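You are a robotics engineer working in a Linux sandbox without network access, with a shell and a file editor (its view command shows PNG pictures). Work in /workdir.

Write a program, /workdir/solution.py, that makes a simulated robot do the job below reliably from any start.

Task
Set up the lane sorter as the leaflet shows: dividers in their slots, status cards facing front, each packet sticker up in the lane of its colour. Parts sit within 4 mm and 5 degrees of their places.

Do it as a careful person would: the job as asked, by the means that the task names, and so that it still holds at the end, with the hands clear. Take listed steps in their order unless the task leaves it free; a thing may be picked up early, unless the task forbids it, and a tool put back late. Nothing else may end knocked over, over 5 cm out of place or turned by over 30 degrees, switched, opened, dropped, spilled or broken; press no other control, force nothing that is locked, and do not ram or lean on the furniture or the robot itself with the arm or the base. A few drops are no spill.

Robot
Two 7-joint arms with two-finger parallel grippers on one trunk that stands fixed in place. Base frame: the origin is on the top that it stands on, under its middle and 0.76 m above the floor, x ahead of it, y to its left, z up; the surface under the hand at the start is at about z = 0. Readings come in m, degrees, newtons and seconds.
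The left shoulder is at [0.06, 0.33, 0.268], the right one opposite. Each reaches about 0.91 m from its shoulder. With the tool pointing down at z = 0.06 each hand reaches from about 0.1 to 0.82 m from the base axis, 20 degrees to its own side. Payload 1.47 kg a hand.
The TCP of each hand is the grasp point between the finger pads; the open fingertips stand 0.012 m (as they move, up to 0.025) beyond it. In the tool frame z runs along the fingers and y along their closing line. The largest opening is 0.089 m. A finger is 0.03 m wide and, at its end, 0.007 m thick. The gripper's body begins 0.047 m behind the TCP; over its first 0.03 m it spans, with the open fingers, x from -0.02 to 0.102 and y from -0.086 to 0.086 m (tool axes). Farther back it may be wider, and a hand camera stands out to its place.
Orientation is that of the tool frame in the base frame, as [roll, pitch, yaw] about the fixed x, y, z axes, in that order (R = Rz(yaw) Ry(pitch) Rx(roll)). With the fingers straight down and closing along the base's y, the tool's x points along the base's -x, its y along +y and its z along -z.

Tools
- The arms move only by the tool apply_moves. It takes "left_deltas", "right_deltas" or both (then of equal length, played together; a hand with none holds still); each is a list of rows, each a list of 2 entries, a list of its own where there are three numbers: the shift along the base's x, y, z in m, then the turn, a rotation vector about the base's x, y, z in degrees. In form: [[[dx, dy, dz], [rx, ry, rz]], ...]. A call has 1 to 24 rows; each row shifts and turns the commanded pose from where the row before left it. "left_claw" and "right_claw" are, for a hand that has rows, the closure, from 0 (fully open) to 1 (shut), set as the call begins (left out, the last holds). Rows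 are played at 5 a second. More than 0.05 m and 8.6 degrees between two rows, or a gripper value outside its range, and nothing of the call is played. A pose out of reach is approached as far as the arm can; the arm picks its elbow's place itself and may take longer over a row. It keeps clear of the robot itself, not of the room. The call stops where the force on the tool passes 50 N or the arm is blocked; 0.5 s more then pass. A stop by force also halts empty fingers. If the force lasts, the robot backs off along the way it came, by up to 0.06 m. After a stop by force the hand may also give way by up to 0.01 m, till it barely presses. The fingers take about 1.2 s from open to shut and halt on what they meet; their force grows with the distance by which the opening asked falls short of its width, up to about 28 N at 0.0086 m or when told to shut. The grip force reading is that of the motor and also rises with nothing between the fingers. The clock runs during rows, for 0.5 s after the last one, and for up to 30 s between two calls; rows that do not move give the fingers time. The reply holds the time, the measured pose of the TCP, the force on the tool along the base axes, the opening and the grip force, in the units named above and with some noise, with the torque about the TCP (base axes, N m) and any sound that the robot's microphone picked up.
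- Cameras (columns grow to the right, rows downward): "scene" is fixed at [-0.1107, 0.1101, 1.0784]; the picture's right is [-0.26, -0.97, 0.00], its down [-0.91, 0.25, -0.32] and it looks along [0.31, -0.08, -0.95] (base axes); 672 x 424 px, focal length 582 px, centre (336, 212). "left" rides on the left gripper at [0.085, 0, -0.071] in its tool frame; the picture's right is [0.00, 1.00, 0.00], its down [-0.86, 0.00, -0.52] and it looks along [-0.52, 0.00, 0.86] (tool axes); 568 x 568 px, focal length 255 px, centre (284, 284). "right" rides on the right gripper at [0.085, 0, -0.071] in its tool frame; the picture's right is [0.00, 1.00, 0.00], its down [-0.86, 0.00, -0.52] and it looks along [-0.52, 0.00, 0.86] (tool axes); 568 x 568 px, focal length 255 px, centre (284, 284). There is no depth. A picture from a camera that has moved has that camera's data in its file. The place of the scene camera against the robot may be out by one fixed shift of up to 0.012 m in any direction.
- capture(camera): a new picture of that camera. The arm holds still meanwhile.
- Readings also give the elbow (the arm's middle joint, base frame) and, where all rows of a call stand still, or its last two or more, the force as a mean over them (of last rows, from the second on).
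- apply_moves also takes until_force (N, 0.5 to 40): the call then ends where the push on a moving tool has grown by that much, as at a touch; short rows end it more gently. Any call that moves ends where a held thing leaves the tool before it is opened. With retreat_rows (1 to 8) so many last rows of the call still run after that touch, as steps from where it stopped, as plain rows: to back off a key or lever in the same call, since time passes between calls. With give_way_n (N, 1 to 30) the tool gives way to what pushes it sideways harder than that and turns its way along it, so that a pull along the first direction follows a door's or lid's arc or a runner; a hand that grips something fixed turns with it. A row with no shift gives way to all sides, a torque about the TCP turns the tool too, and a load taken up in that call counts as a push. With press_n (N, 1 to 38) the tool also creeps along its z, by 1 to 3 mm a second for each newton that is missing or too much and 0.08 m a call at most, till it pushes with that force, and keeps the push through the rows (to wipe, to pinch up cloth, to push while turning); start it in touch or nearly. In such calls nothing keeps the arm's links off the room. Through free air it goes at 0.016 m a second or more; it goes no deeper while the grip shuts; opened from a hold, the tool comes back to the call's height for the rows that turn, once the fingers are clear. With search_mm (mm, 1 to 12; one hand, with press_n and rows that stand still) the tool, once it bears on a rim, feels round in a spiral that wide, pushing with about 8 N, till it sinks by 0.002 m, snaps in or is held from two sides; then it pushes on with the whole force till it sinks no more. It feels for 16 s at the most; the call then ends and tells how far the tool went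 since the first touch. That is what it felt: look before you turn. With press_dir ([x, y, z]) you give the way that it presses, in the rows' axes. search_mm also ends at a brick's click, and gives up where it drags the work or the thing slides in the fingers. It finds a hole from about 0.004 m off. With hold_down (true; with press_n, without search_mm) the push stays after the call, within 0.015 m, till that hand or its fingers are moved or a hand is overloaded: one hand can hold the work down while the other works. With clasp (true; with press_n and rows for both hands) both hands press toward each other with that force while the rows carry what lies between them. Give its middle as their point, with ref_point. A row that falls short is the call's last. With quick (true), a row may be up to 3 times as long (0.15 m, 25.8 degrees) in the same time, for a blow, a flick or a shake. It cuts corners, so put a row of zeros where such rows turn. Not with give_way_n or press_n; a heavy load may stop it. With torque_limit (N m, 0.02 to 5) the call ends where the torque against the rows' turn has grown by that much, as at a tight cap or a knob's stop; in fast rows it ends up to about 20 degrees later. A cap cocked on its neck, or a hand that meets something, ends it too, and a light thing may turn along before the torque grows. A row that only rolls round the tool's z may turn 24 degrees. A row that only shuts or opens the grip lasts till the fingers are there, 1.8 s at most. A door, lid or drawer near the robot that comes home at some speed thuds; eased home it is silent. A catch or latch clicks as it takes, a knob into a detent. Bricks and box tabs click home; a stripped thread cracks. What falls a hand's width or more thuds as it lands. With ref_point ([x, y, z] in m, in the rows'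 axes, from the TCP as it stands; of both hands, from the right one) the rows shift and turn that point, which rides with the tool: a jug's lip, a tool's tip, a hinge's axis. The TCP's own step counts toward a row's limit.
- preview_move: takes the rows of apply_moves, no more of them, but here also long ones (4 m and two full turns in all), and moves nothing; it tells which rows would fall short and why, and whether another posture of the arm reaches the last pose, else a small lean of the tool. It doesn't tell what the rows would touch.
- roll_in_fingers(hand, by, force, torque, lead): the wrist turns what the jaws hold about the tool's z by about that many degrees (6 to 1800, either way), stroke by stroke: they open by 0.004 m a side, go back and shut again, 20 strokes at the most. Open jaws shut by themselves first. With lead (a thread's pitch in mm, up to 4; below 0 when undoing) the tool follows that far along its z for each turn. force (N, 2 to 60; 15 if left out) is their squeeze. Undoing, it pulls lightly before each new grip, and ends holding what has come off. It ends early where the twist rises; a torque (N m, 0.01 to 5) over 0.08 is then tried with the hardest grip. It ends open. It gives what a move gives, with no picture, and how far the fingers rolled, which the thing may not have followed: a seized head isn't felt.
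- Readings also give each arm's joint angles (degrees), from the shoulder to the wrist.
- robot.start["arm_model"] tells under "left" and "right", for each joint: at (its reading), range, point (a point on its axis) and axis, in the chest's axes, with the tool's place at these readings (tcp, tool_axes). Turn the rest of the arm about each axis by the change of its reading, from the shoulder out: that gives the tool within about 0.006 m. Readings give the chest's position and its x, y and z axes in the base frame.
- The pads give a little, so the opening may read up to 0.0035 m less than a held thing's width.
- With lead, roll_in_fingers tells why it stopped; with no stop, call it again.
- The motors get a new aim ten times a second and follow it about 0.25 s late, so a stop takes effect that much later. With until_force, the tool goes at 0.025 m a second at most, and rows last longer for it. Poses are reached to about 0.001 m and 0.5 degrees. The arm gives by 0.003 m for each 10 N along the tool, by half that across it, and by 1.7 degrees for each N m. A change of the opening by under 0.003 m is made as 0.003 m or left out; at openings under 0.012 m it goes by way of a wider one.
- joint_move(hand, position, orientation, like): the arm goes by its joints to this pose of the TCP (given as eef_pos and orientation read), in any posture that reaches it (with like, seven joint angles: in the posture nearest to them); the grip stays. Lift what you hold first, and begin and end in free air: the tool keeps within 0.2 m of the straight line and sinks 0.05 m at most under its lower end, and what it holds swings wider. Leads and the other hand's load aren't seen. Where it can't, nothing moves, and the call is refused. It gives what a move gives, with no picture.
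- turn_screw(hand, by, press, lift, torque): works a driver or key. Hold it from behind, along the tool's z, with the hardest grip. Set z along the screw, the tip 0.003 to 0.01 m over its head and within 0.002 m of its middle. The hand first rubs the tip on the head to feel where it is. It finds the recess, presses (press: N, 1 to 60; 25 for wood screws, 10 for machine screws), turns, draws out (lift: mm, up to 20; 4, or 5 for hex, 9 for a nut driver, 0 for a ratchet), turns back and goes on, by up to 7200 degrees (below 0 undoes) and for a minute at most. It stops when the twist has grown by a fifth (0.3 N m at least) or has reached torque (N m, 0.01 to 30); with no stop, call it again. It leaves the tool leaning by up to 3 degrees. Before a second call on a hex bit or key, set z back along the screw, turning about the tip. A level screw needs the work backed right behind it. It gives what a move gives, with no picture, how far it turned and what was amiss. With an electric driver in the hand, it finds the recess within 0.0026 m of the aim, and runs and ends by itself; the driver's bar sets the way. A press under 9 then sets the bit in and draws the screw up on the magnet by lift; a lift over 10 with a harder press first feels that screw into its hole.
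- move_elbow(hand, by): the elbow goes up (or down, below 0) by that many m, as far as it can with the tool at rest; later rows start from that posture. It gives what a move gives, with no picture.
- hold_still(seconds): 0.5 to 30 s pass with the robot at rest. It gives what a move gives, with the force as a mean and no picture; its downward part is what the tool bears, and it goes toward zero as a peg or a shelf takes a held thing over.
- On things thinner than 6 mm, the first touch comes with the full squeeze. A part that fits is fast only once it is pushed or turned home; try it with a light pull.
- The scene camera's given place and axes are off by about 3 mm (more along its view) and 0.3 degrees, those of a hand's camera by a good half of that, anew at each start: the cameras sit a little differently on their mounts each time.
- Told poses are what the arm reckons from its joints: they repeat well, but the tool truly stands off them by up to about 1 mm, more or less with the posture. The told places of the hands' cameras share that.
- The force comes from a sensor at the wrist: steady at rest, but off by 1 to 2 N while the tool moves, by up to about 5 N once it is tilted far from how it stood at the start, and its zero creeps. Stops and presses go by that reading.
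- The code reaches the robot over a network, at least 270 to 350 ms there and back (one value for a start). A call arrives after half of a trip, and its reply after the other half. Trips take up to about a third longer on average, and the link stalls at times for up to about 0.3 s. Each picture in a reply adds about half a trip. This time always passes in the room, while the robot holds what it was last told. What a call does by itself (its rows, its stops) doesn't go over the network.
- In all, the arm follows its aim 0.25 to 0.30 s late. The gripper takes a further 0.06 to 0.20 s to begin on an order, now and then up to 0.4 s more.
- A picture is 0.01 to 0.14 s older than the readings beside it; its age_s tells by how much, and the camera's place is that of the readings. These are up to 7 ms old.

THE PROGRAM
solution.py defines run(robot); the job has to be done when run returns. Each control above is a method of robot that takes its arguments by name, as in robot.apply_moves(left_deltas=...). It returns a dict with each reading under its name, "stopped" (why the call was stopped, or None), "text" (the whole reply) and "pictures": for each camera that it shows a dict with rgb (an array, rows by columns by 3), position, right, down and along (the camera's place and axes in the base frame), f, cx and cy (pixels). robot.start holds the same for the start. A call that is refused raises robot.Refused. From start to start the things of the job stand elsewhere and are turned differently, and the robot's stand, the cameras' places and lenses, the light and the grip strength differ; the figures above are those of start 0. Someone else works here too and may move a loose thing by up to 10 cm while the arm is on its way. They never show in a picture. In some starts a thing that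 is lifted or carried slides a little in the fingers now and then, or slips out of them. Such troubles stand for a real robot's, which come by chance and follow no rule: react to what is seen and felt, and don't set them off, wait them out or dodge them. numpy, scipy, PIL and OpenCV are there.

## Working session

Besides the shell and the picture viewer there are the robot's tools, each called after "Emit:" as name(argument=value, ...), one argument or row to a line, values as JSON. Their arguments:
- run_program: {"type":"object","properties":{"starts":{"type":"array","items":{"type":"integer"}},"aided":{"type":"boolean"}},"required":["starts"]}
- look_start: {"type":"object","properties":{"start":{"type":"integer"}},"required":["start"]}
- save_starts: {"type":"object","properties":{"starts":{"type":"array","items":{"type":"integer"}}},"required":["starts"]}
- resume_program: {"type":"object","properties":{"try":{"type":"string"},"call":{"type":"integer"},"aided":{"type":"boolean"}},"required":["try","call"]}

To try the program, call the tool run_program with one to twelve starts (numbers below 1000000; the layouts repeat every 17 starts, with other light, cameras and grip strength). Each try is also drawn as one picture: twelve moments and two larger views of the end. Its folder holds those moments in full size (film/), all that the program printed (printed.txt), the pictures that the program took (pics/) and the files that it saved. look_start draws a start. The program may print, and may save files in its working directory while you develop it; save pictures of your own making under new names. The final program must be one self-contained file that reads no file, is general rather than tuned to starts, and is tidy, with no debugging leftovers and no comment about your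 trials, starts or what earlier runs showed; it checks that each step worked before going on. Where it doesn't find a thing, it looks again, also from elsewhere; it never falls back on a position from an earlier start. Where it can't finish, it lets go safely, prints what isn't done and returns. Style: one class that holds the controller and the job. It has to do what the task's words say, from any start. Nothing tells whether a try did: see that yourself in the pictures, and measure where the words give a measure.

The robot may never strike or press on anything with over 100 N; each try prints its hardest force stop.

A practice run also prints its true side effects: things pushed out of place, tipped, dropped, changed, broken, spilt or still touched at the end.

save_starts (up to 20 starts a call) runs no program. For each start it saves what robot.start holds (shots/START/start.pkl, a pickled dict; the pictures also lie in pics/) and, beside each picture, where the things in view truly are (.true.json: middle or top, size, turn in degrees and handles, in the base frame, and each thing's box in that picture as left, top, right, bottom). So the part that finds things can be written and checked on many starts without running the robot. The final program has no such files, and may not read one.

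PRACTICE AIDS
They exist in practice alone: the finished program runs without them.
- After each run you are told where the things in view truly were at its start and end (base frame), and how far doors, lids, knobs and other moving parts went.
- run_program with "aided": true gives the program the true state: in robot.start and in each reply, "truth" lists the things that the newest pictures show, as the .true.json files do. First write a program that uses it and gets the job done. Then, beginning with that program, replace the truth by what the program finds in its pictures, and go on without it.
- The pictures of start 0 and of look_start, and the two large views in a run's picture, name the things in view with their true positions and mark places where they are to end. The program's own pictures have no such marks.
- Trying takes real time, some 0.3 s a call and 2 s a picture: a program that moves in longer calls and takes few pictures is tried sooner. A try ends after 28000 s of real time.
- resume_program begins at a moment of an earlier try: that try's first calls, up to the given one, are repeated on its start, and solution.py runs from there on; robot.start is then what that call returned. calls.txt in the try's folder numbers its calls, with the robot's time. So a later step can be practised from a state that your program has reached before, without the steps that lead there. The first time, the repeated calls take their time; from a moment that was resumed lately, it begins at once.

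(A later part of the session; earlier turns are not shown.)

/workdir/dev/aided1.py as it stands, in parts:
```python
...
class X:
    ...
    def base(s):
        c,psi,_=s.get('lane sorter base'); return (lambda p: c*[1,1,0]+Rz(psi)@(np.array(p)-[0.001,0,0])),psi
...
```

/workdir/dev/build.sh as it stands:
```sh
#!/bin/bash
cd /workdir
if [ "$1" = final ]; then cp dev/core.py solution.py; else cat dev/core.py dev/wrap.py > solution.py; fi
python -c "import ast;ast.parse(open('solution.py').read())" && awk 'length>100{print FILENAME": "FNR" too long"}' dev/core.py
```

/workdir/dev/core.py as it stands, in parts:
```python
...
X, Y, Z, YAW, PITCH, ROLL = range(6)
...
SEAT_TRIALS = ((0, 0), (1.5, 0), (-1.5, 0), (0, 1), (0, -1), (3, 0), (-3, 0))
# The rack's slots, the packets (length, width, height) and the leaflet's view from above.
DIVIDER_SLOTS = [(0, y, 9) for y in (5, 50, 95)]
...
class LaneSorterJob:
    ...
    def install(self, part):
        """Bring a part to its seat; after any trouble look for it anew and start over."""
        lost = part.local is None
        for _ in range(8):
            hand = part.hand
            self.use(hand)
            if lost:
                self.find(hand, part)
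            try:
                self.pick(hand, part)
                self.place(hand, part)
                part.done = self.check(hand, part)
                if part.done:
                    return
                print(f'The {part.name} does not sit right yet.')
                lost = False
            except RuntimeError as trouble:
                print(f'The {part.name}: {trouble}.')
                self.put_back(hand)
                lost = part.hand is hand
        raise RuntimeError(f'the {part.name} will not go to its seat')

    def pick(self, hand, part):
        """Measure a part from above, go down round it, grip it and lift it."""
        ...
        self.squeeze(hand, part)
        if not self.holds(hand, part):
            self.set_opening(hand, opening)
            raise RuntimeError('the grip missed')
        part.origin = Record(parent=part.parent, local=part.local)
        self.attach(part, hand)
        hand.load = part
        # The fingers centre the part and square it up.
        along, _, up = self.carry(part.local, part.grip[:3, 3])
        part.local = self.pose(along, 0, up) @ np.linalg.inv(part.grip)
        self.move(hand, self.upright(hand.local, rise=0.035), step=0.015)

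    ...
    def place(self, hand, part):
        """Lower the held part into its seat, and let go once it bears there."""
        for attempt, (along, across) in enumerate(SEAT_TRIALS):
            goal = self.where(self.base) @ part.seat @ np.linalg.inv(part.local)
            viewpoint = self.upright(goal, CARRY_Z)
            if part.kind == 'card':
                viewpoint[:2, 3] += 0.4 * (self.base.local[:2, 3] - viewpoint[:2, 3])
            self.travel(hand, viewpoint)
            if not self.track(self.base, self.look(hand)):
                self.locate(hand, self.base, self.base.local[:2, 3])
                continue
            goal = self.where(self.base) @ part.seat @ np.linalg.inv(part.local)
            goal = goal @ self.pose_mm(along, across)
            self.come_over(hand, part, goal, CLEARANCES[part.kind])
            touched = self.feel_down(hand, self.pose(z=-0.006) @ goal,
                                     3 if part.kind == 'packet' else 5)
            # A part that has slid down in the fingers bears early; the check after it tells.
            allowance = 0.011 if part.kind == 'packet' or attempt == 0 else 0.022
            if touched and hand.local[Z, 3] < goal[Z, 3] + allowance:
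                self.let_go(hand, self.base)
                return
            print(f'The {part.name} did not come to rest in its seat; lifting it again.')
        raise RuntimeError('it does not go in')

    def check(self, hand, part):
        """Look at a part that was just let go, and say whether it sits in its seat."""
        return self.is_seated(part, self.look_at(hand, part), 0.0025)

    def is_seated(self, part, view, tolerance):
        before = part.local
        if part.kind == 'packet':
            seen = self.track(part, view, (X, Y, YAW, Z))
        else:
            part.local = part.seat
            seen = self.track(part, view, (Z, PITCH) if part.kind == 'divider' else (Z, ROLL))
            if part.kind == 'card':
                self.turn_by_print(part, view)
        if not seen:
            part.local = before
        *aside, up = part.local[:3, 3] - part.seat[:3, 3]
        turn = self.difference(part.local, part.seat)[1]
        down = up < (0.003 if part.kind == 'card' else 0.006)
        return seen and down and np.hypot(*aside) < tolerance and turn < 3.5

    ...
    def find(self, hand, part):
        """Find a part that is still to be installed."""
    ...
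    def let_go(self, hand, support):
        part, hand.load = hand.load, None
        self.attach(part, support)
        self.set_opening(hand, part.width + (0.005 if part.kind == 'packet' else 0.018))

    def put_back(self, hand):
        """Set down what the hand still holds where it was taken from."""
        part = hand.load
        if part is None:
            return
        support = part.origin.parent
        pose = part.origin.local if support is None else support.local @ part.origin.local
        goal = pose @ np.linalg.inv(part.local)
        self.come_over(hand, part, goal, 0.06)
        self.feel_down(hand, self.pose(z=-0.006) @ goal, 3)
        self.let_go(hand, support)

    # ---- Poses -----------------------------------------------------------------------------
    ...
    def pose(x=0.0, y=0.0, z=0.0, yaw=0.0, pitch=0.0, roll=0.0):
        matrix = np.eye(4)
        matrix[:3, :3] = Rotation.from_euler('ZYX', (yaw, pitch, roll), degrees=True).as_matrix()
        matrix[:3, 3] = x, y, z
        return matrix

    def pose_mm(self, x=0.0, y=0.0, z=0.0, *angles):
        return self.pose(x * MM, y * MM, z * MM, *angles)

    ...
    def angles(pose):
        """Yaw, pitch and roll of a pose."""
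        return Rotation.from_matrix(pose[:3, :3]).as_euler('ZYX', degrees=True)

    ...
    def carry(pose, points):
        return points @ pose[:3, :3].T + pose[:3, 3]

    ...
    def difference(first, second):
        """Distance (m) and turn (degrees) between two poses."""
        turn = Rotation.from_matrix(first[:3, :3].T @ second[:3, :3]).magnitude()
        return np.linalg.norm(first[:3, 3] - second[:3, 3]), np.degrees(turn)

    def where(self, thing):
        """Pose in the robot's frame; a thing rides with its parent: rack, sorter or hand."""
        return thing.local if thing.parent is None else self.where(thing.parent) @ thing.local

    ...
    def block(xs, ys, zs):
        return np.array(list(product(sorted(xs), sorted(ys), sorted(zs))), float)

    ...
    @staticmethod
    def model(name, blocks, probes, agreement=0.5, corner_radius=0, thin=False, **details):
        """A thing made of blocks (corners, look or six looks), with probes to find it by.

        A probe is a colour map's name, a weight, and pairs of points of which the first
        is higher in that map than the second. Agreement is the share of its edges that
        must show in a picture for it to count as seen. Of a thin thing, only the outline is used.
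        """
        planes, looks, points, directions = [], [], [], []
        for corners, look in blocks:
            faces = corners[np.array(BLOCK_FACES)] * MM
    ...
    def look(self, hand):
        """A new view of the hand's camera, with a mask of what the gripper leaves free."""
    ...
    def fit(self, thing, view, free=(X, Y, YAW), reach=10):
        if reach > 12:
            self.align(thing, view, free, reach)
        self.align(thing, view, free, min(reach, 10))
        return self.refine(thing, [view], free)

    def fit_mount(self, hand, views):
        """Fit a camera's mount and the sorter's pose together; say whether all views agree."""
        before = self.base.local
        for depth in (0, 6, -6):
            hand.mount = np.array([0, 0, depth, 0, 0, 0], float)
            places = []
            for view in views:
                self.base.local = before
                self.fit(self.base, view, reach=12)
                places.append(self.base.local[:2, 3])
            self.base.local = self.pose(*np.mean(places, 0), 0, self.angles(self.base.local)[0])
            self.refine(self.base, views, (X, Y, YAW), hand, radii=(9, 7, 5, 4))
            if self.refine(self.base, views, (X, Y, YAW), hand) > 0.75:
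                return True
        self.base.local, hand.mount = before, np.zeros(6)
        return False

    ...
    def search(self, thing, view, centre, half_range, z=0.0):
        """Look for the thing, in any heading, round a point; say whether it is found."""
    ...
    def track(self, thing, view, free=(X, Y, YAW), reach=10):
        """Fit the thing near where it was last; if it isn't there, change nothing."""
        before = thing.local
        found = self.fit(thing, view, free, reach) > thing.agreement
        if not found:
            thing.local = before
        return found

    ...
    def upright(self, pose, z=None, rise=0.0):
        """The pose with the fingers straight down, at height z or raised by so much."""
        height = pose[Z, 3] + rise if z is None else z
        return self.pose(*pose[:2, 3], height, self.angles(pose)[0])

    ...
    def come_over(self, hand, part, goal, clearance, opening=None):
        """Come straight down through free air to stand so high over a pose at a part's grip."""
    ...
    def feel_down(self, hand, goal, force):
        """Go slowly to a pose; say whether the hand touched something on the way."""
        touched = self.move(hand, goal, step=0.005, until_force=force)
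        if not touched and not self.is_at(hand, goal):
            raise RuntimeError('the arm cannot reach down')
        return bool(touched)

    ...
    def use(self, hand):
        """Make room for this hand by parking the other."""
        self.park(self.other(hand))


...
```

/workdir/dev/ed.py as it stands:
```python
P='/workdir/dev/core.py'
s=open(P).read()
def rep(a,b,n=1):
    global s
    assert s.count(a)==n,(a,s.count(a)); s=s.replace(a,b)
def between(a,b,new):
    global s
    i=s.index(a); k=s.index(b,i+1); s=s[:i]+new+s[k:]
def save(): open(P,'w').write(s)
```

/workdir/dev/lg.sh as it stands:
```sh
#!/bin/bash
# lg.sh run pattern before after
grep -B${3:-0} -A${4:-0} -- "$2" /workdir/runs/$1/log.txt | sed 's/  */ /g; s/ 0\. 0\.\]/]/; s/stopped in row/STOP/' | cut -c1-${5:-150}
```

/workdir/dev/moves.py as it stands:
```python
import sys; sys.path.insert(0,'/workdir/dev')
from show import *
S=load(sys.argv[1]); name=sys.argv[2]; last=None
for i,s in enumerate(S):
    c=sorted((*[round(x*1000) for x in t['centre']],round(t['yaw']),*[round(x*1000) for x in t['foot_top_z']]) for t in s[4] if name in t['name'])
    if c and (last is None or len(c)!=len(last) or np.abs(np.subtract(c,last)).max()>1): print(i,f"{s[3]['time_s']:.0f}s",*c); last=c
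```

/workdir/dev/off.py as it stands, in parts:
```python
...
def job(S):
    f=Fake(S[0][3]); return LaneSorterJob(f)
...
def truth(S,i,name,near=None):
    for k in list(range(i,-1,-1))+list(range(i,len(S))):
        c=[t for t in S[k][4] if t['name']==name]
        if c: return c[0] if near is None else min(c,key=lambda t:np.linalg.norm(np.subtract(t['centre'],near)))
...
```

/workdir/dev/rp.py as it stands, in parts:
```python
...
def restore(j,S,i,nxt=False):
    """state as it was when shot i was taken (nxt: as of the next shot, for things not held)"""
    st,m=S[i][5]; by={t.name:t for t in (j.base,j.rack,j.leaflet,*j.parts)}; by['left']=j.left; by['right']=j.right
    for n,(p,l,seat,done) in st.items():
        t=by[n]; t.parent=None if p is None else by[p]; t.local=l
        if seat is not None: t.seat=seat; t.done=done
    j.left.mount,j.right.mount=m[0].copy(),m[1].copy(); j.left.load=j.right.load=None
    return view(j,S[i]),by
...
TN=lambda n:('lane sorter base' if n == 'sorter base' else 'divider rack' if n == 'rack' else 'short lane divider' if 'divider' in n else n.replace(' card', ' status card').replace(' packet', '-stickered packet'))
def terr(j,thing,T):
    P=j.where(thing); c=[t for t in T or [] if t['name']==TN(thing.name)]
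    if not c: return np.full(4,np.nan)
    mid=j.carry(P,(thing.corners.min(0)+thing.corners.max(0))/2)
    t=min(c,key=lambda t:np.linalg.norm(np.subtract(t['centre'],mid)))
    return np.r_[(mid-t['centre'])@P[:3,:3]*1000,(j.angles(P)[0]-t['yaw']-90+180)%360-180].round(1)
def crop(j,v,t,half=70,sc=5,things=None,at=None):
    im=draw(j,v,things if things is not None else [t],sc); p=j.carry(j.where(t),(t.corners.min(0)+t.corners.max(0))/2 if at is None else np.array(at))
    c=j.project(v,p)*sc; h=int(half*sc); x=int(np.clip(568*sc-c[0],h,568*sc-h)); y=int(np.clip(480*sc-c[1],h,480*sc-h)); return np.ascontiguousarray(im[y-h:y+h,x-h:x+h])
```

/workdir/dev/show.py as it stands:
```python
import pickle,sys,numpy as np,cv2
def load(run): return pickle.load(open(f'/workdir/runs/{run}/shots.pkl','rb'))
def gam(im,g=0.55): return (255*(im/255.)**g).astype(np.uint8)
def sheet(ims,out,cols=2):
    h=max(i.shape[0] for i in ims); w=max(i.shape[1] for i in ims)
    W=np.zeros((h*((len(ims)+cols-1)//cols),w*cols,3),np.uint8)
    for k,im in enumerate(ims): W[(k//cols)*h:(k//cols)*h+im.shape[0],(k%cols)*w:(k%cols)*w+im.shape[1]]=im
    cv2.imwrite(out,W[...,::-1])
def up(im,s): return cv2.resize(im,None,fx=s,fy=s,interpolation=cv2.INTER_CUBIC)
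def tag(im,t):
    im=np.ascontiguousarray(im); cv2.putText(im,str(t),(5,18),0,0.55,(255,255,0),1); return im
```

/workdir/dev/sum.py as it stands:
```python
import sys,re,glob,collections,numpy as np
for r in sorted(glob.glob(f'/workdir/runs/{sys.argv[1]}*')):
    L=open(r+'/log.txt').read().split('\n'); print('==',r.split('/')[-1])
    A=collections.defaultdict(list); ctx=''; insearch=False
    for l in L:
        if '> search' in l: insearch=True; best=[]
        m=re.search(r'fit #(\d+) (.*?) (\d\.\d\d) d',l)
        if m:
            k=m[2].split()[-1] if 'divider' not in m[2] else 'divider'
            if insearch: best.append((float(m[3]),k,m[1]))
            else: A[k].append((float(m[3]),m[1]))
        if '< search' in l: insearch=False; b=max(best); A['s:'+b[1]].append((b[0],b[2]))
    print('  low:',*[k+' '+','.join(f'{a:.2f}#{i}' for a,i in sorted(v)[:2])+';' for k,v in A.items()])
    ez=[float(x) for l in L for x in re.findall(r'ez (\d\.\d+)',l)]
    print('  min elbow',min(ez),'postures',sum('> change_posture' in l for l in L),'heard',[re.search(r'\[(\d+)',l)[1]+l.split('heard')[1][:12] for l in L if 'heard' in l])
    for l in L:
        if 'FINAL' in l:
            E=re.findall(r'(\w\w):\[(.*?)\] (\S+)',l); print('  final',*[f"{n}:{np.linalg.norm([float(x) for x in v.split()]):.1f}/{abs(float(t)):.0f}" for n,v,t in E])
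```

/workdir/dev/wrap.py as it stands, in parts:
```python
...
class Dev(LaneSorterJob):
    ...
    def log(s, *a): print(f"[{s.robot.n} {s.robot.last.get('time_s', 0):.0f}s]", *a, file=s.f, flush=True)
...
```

View /workdir/view/a.png

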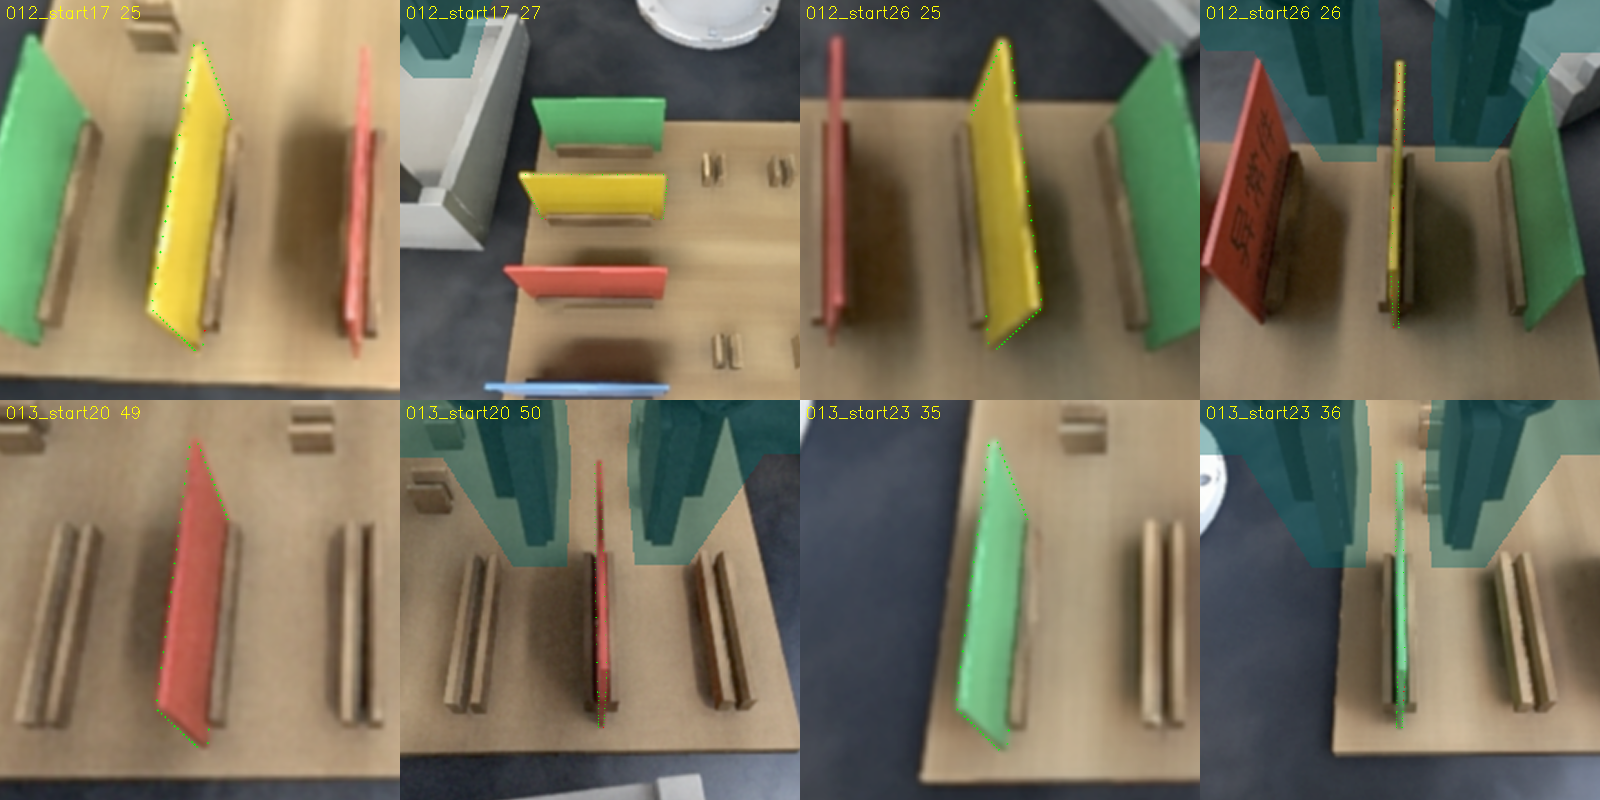

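```bash
cd /workdir; cat > /tmp/v7.py <<'E'
import sys; sys.path.insert(0,'/workdir/dev')
from rp import *
import re,glob
from collections import defaultdict
R=defaultdict(list)
for r in [p.split('/')[-2] for p in sorted(glob.glob('/workdir/runs/01[023]*/shots.pkl'))]:
    S=load(r); j=job(S); L=open(f'/workdir/runs/{r}/log.txt').read().split('\n')
    for i,l in enumerate(L):
        m=re.search(r'> pick (left) (\w+ card)',l)
        if not m: continue
        sh=[int(re.search(r'#(\d+)',l)[1]) for l in L[i:i+12] if 'fit #' in l and m[2] in l][:1]
        if not sh: continue
        for name,free,dz,grow in (('now',(X,Y,YAW,PITCH),0,0),('nolean',(X,Y,YAW),0,0),('z',(X,Y,YAW,Z),0,0),('up1',(X,Y,YAW,PITCH),1,0),('grow',(X,Y,YAW,PITCH),0,0.4),('shrink',(X,Y,YAW,PITCH),0,-0.4)):
            v,by=restore(j,S,sh[0]); c=by[m[2]]
            if c.parent is not j.rack: break
            new=j.model('c',[(j.block((-1-grow,1+grow),(-39-grow,39+grow),(0,60+grow)),m[2].split()[0])],[],thin=True)
            c.points,c.planes,c.directions=new.points,new.planes,new.directions
            c.local=c.local@j.pose_mm(z=dz); j.fit(c,v,free); e=terr(j,c,S[sh[0]][4]); ew=j.where(c)[:3,:3]@e[:3]@j.left.local[:3,:3]
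            side=np.sign((np.linalg.inv(j.left.local)@j.where(c))[1,3])
            R[name].append((ew[0],ew[1]*side,ew[2]))
for k,v in R.items(): print(k,len(v),np.median(v,0),np.std(v,0))
E
python /tmp/v7.py
```

```text
now 52 [0.63 0.45 0.  ] [0.55 0.56 0.01]
nolean 52 [ 0.52  0.3  -0.  ] [0.6  0.48 0.  ]
z 52 [ 0.91  0.75 -1.61] [0.61 0.73 1.59]
up1 52 [0.32 0.24 1.  ] [0.56 0.56 0.01]
grow 52 [0.86 0.5  0.01] [0.55 0.56 0.01]
shrink 52 [ 0.31  0.5  -0.  ] [0.55 0.56 0.01]
```

```bash
cd /workdir; cat > /tmp/v8.py <<'E'
import sys; sys.path.insert(0,'/workdir/dev')
from rp import *
import re,glob
from collections import defaultdict
R=defaultdict(list)
for r in [p.split('/')[-2] for p in sorted(glob.glob('/workdir/runs/01[23]*/shots.pkl'))]:
    S=load(r); j=job(S); L=open(f'/workdir/runs/{r}/log.txt').read().split('\n')
    for i,l in enumerate(L):
        m=re.search(r'> is_seated (\w+ card)',l)
        if not m or 'fit #' not in L[i+1]: continue
        sh=int(re.search(r'#(\d+)',L[i+1])[1])
        for name,grow in (('now',0),('shrink',-0.7)):
            v,by=restore(j,S,sh); c=by[m[1]]; j.track(j.base,v)
            new=j.model('c',[(j.block((-1,1),(-39-grow,39+grow),(0,60+grow)),m[1].split()[0])],[],thin=True)
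            c.points,c.planes,c.directions=new.points,new.planes,new.directions
            c.local=c.seat; a=j.fit(c,v,(Z,ROLL)); D=np.linalg.inv(c.seat)@c.local
            t=truth(S,sh,TN(m[1]))
            if abs(t['centre'][2]-0.105)<0.0015: R[name+S[sh][1]].append((a,D[2,3]*1000,j.angles(D)[2]))
for k,v in R.items(): print(k,len(v),np.median(v,0),np.std(v,0),np.min(v,0),np.max(v,0))
E
python /tmp/v8.py
```

```text
nowleft 34 [1.   0.59 0.14] [0.02 1.03 0.84] [ 0.95 -1.76 -1.38] [1.   2.09 2.12]
shrinkleft 34 [1.   1.32 0.33] [0.05 1.04 1.07] [ 0.69 -1.03 -1.75] [1.   2.82 1.75]
nowright 25 [ 1.   -0.24  0.5 ] [0.03 0.99 0.65] [ 0.9  -2.93 -0.95] [1.   0.92 1.09]
shrinkright 25 [0.96 0.44 0.16] [0.12 0.97 0.59] [ 0.6  -2.26 -1.1 ] [1.   1.7  1.47]
```

```bash
cd /workdir; grep -l "slipped" runs/*/printed.txt; for r in $(grep -l "slipped" runs/01*/log.txt | cut -d/ -f2); do echo == $r; dev/lg.sh $r "! .* slipped" 3 0 170 | sed 's/ q \[[^]]*\] ez [0-9.]* \[[^]]*\]//'; done; cat runs/013_start34/printed.txt
```

```text
runs/012_start26/printed.txt
runs/013_start34/printed.txt
== 012_start26
[761 1007s] go r [ 308. -269. 220. -0.] off [-0.1 0.3 -0.2] gap 49.1 F [-0.1 0.2 -0.7] 
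[762 1009s] go r [ 308. -269. 105. -0.] off [-0.1 0.2 0.3] gap 49.1 F [ 0.1 0. -0.6] 
[763 1012s] go r [ 308. -269. 39. -0.] off [ 1.7 0.3 19.8] gap 41.2 F [0.5 0.2 3.7] STOP 13 (right hand): the force on th
[763 1012s] ! put_back it slipped out of the fingers
[763 1012s] ! install it slipped out of the fingers
== 013_start34
[365 465s] go r [ 407. -383. 83. 7.] off [-0.3 0.5 -0.6] gap 51.2 F [ 0. 0.7 -0.8] 
[365 465s] > place right yellow packet
[367 466s] go r [ 406. -382. 220. 7. -0. -0.] off [-0.1 0. -9.3] gap 46.1 F [0.2 0.8 0.4] STOP 4 (right hand): the held t
[367 466s] ! place it slipped out of the fingers
Lanes from left to right: yellow, blue, green, red
The yellow card did not come to rest in its seat; lifting it again.
The yellow packet: it is not between the fingers.
The yellow packet: it slipped out of the fingers.
The lane sorter is set up.
```

```bash
cd /workdir; python dev/moves.py 013_start34 'yellow-stickered packet' | head -20; cat runs/013_start34/calls.txt | sed -n '1,3p' | cut -c1-200; for r in runs/0*; do [ -f $r/log.txt ] && grep -H -c "held t" $r/log.txt; done | grep -v ':0'; for r in runs/0*; do [ -f $r/log.txt ] && grep -H "held t" $r/log.txt | cut -c1-120; done
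```

```text
0 9s (404, -418, 24, -83, 4, 44)
53 439s (406, -382, 24, -83, 4, 44)
58 471s (407, -380, 24, -85, 4, 44)
62 499s (204, 121, 195, -92, 175, 216)
63 512s (203, 121, 34, -92, 14, 54)
1 0.2 s preview_move
2 5.4 s apply_moves
3 5.7 s preview_move
runs/007_start7/log.txt:1
runs/013_start34/log.txt:1
runs/007_start7/log.txt:l t 147.2 [0.415 0.242 0.11 ] [90.  0.  0.] err [ 0.   0.  -0.1] [-0.1 -0.4  0.1] q [ 33  -9 -19
runs/013_start34/log.txt:[367 466s]      go r [ 406. -382.  220.    7.   -0.   -0.] off [-0.1  0.  -9.3] gap 46.1 F [0.2
```

```bash
cd /workdir; grep -B4 -A4 "held t" runs/007_start7/log.txt | cut -c1-260; cat runs/007_start7/printed.txt | tail -5 | cut -c1-200; ls runs/007_start7 runs/007_start7/film | head -30
```

```text
l t 140.9 [0.415 0.242 0.19 ] [90.  0.  0.] err [-0.4  1.3 -0.4] [-0.2  0.3  0.2] q [ 33 -18 -18 141  -6  56 -71] F [0.4, 0.3, -0.7] gap 0.02 0.0 NOTE ['head pan, tilt: [-1.0, 59.7]']
l t 142.9 [0.415 0.242 0.1  ] [90.  0.  0.] err [ 0.6 -1.1 -0.4] [-0.1 -0.1  0.1] q [ 34  -7 -20 148  -4  39 -73] F [-0.2, -0.4, 0.1] gap 0.02 0.0 NOTE ['head pan, tilt: [-1.0, 59.7]']
l t 144.0 [0.415 0.242 0.072] [90.  0.  0.] err [-0.4  0.3  0. ] [ 0.3  0.  -0.1] q [ 34  -3 -20 150  -2  33 -74] F [0.2, 0.1, -0.1] gap 0.02 0.0 NOTE ['head pan, tilt: [-1.0, 59.7]']
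l t 145.7 [0.415 0.242 0.072] [90.  0.  0.] err [0.  0.  0.1] [ 0.  -0.  -0.2] q [ 34  -3 -20 150  -2  33 -74] F [0.4, -0.1, 0.0] gap 0.0021 24.5 NOTE ['head pan, tilt: [-1.0, 59.7]']
l t 147.2 [0.415 0.242 0.11 ] [90.  0.  0.] err [ 0.   0.  -0.1] [-0.1 -0.4  0.1] q [ 33  -9 -19 148  -5  41 -72] F [-0.2, -0.1, -0.8] gap 0.0 23.1 NOTE ['head pan, tilt: [-1.0, 59.7]', 'stopped in row 3 (left hand): the held thing left the tool; the commanded
   HELD blue status card [  0.   0. -71.] -90 0 [0.415, 0.242, 0.039]
l t 148.7 [0.415 0.242 0.22 ] [90.  0.  0.] err [-0.1  0.1 -0.3] [-0.1  0.2 -0.1] q [ 32 -21 -17 138  -6  62 -71] F [-0.1, -0.1, -0.5] gap 0.0 22.8 NOTE ['head pan, tilt: [-1.0, 59.7]']
   HELD blue status card [  -0.   -0. -181.] -90 0 [0.415, 0.242, 0.039]
l t 151.0 [0.452 0.001 0.22 ] [85.  0.  0.] err [ 0.1  0.2 -0.9] [ 0.3 -0.4 -0. ] q [ 43   9  -3 108   0  64 -55] F [0.0, -0.2, -0.8] gap 0.0 22.5 NOTE ['head pan, tilt: [-1.0, 59.7]']
runs/007_start7:
calls.txt
film
film.png
log.txt
pics
printed.txt
shots.pkl
solution.py

runs/007_start7/film:
00_0s.png
01_13s.png
02_30s.png
03_49s.png
04_62s.png
05_74s.png
06_87s.png
07_98s.png
08_110s.png
09_130s.png
10_146s.png
11_153s.png
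```

```bash
cd /workdir; python dev/sum.py 013 | grep -v final | cut -c1-260; cat > /tmp/v9.py <<'E'
import sys; sys.path.insert(0,'/workdir/dev')
from rp import *
import re,glob
C=[]
for r in [p.split('/')[-2] for p in sorted(glob.glob('/workdir/runs/013*/shots.pkl'))]:
    L=open(f'/workdir/runs/{r}/log.txt').read().split('\n'); ins=False
    for l in L:
        if '> search' in l: ins=True
        if '< search' in l: ins=False
        m=re.search(r'fit #(\d+) (\w+ packet|divider \d) (\d\.\d\d)',l)
        if m and not ins and 0.45<float(m[3])<0.72: C.append((float(m[3]),r,int(m[1]),m[2]))
C.sort(); print(C); ims=[]
for a,r,s,n in C[:6]:
    S=load(r); j=job(S); v,by=restore(j,S,s); p=by[n]
    if p.parent is j.base: j.track(j.base,v)
    a=j.fit(p,v,(X,Y,YAW,Z) if p.kind=='packet' else (Z,PITCH),5)
    ims.append(tag(cv2.resize(crop(j,v,p,200,2),(520,520)),f'{r} {s} {n} {a:.2f}'))
sheet(ims,'/workdir/view/a.png',3)
E
python /tmp/v9.py
```

```text
== 013_start20
  low: s:base 0.98#4,0.99#8; base 0.76#53,0.97#11; s:leaflet 0.65#12; s:rack 0.84#16; rack 0.56#17; divider 0.91#17,0.92#17; card 0.83#35,0.87#51; s:packet 0.15#60,0.16#55; packet 0.66#57,0.67#68;
  min elbow 0.46 postures 0 heard []
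== 013_start23
  low: s:base 1.00#0; base 0.78#45,0.96#68; s:leaflet 0.96#4; s:rack 0.94#8; rack 0.49#9; divider 0.77#70,0.83#69; card 0.79#42,0.81#27; s:packet 0.13#52,0.14#47; packet 0.59#49,0.87#48;
  min elbow 0.38 postures 0 heard []
== 013_start34
  low: s:base 1.00#0; base 0.62#6,0.80#45; s:leaflet 0.88#4; s:rack 0.84#8; rack 0.52#9; divider 0.62#78,0.71#77; card 0.86#27,0.86#37; s:packet 0.12#55,0.15#47; packet 0.04#53,0.59#49;
  min elbow 0.37 postures 0 heard []
== 013_start43
  low: s:base 0.62#12,0.62#8; base 0.44#10,0.45#14; s:leaflet 0.77#4;
  min elbow 0.52 postures 1 heard []
== 013_start47
  low: s:base 0.76#0; base 0.76#35,0.81#2; s:leaflet 0.85#4; s:rack 0.83#8,0.85#29; rack 0.55#9,0.72#30; divider 0.74#19,0.77#76; card 0.67#37,0.75#38; s:packet 0.17#54,0.29#59; packet 0.60#56,0.83#67;
  min elbow 0.24 postures 4 heard []
[(0.59, '013_start23', 49, 'red packet'), (0.59, '013_start34', 49, 'red packet'), (0.6, '013_start47', 56, 'red packet'), (0.62, '013_start34', 78, 'divider 1'), (0.66, '013_start20', 57, 'red packet'), (0.67, '013_start20', 68, 'green packet'), (0.71, '013_start34', 77, 'divider 1')]
```

View /workdir/view/a.png

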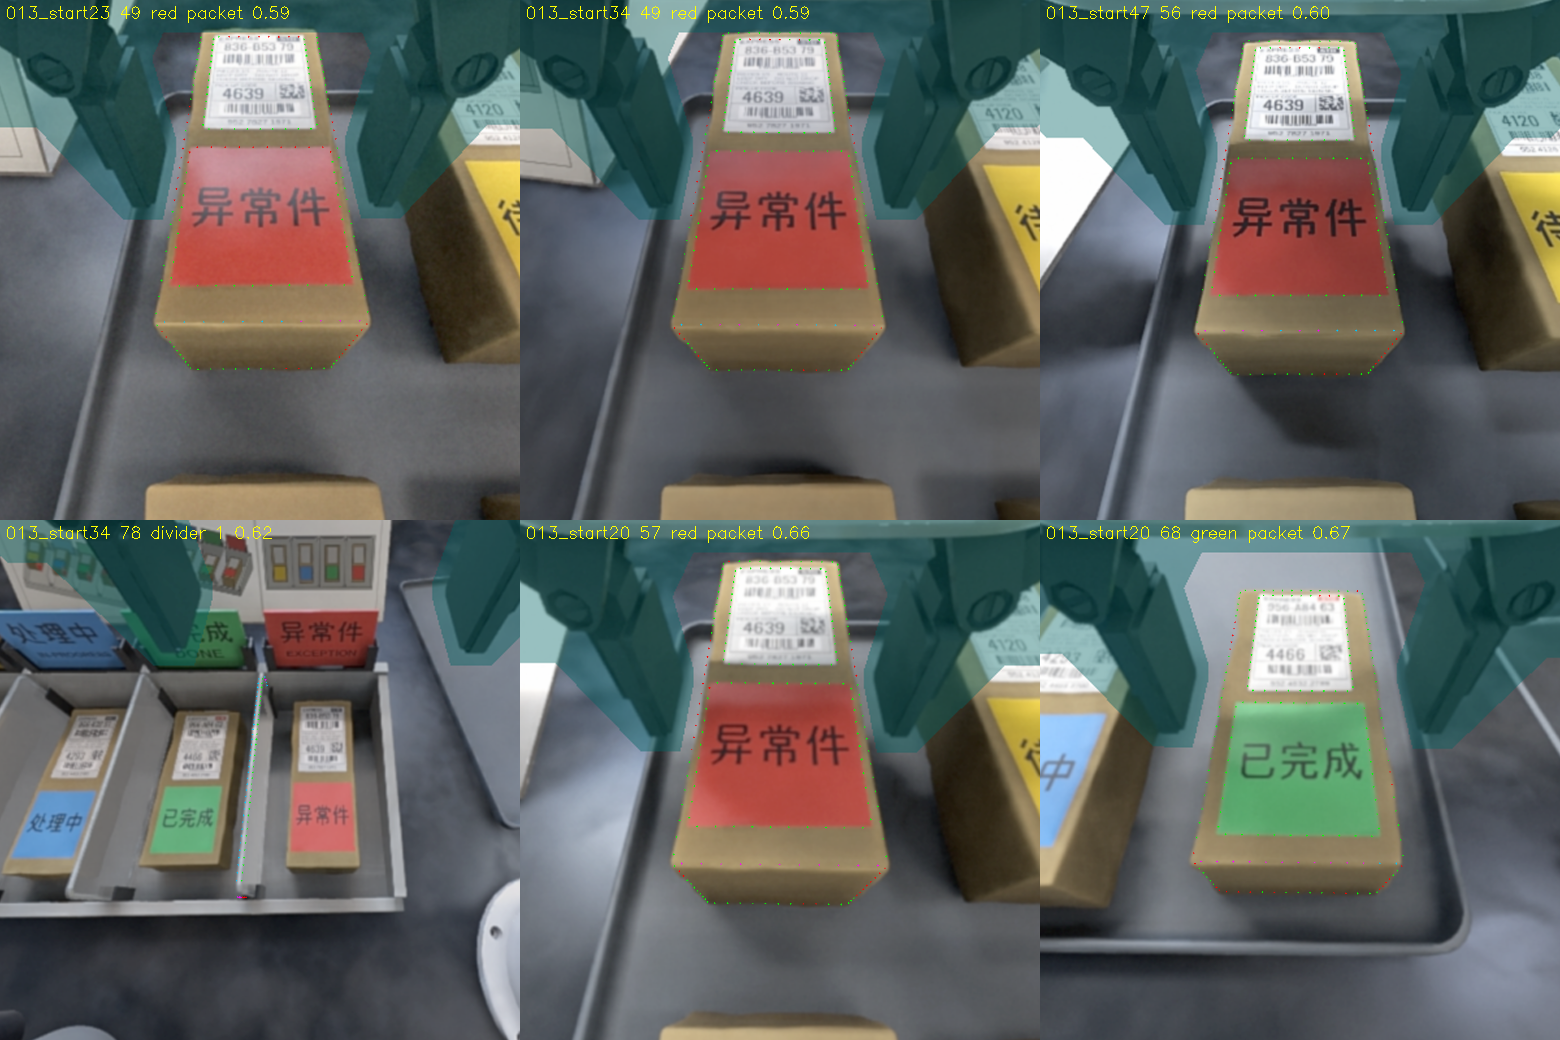

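```bash
cd /workdir/dev; cat > /tmp/e2.py <<'E'
import sys; sys.path.insert(0,'/workdir/dev')
from ed import *
rep('''            self.use(hand)
            if lost:
                self.find(hand, part)
            try:
                self.pick(hand, part)
''','''            try:
                self.use(hand)
                if lost:
                    self.find(hand, part)
                self.pick(hand, part)
''')
rep("                lost = part.hand is hand\n","                lost = part.hand is hand or part.local is None\n")
rep('''        along, _, up = self.carry(part.local, part.grip[:3, 3])
''','''        along, _, up = self.carry(part.local, part.grip[:3, 3])
        along -= CARD_BIAS if part.kind == 'card' else 0
''')
rep('''# The rack's slots, the packets''','''# Seen from behind the fingers, a card seems to stand this much (m) farther along them.
CARD_BIAS = 0.0012
# The rack's slots, the packets''')
rep('''            if touched and hand.local[Z, 3] < goal[Z, 3] + allowance:
                self.let_go(hand, self.base)
                return
''','''            seated = touched and hand.local[Z, 3] < goal[Z, 3] + allowance
            if seated and (attempt > 0 or part.kind == 'packet' or self.base_stayed(hand)):
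                self.let_go(hand, self.base)
                return
''')
rep('''    def check(self, hand, part):''','''    def base_stayed(self, hand):
        """Whether the sorter is still where it was measured; if not, a plate would fall over."""
        return self.edges_met(self.base, self.look(hand))

    def check(self, hand, part):''')
rep('''        return self.edges_met(self.base, self.look(hand))
''','''        before = self.base.local
        seen = self.track(self.base, self.look(hand), reach=5)
        moved, self.base.local = self.difference(before, self.base.local)[0], before
        return seen and moved < 0.004
''')
rep("(0.003 if part.kind == 'card' else 0.006)","(0.0035 if part.kind == 'card' else 0.006)")
rep('''        self.come_over(hand, part, goal, 0.06)
        self.feel_down(hand, self.pose(z=-0.006) @ goal, 3)
        self.let_go(hand, support)
''','''        with suppress(RuntimeError):
            self.come_over(hand, part, goal, 0.06)
        with suppress(RuntimeError):
            if hand.load:
                self.feel_down(hand, self.upright(hand.local, goal[Z, 3] - 0.006), 3)
        if hand.load:
            self.let_go(hand, support)
''')
rep('''blocks, probes,
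                          kind='packet',''','''blocks, probes, agreement=0.42,
                          kind='packet',''')
save()
E
python /tmp/e2.py; ./build.sh
```

```text
(no output)
```

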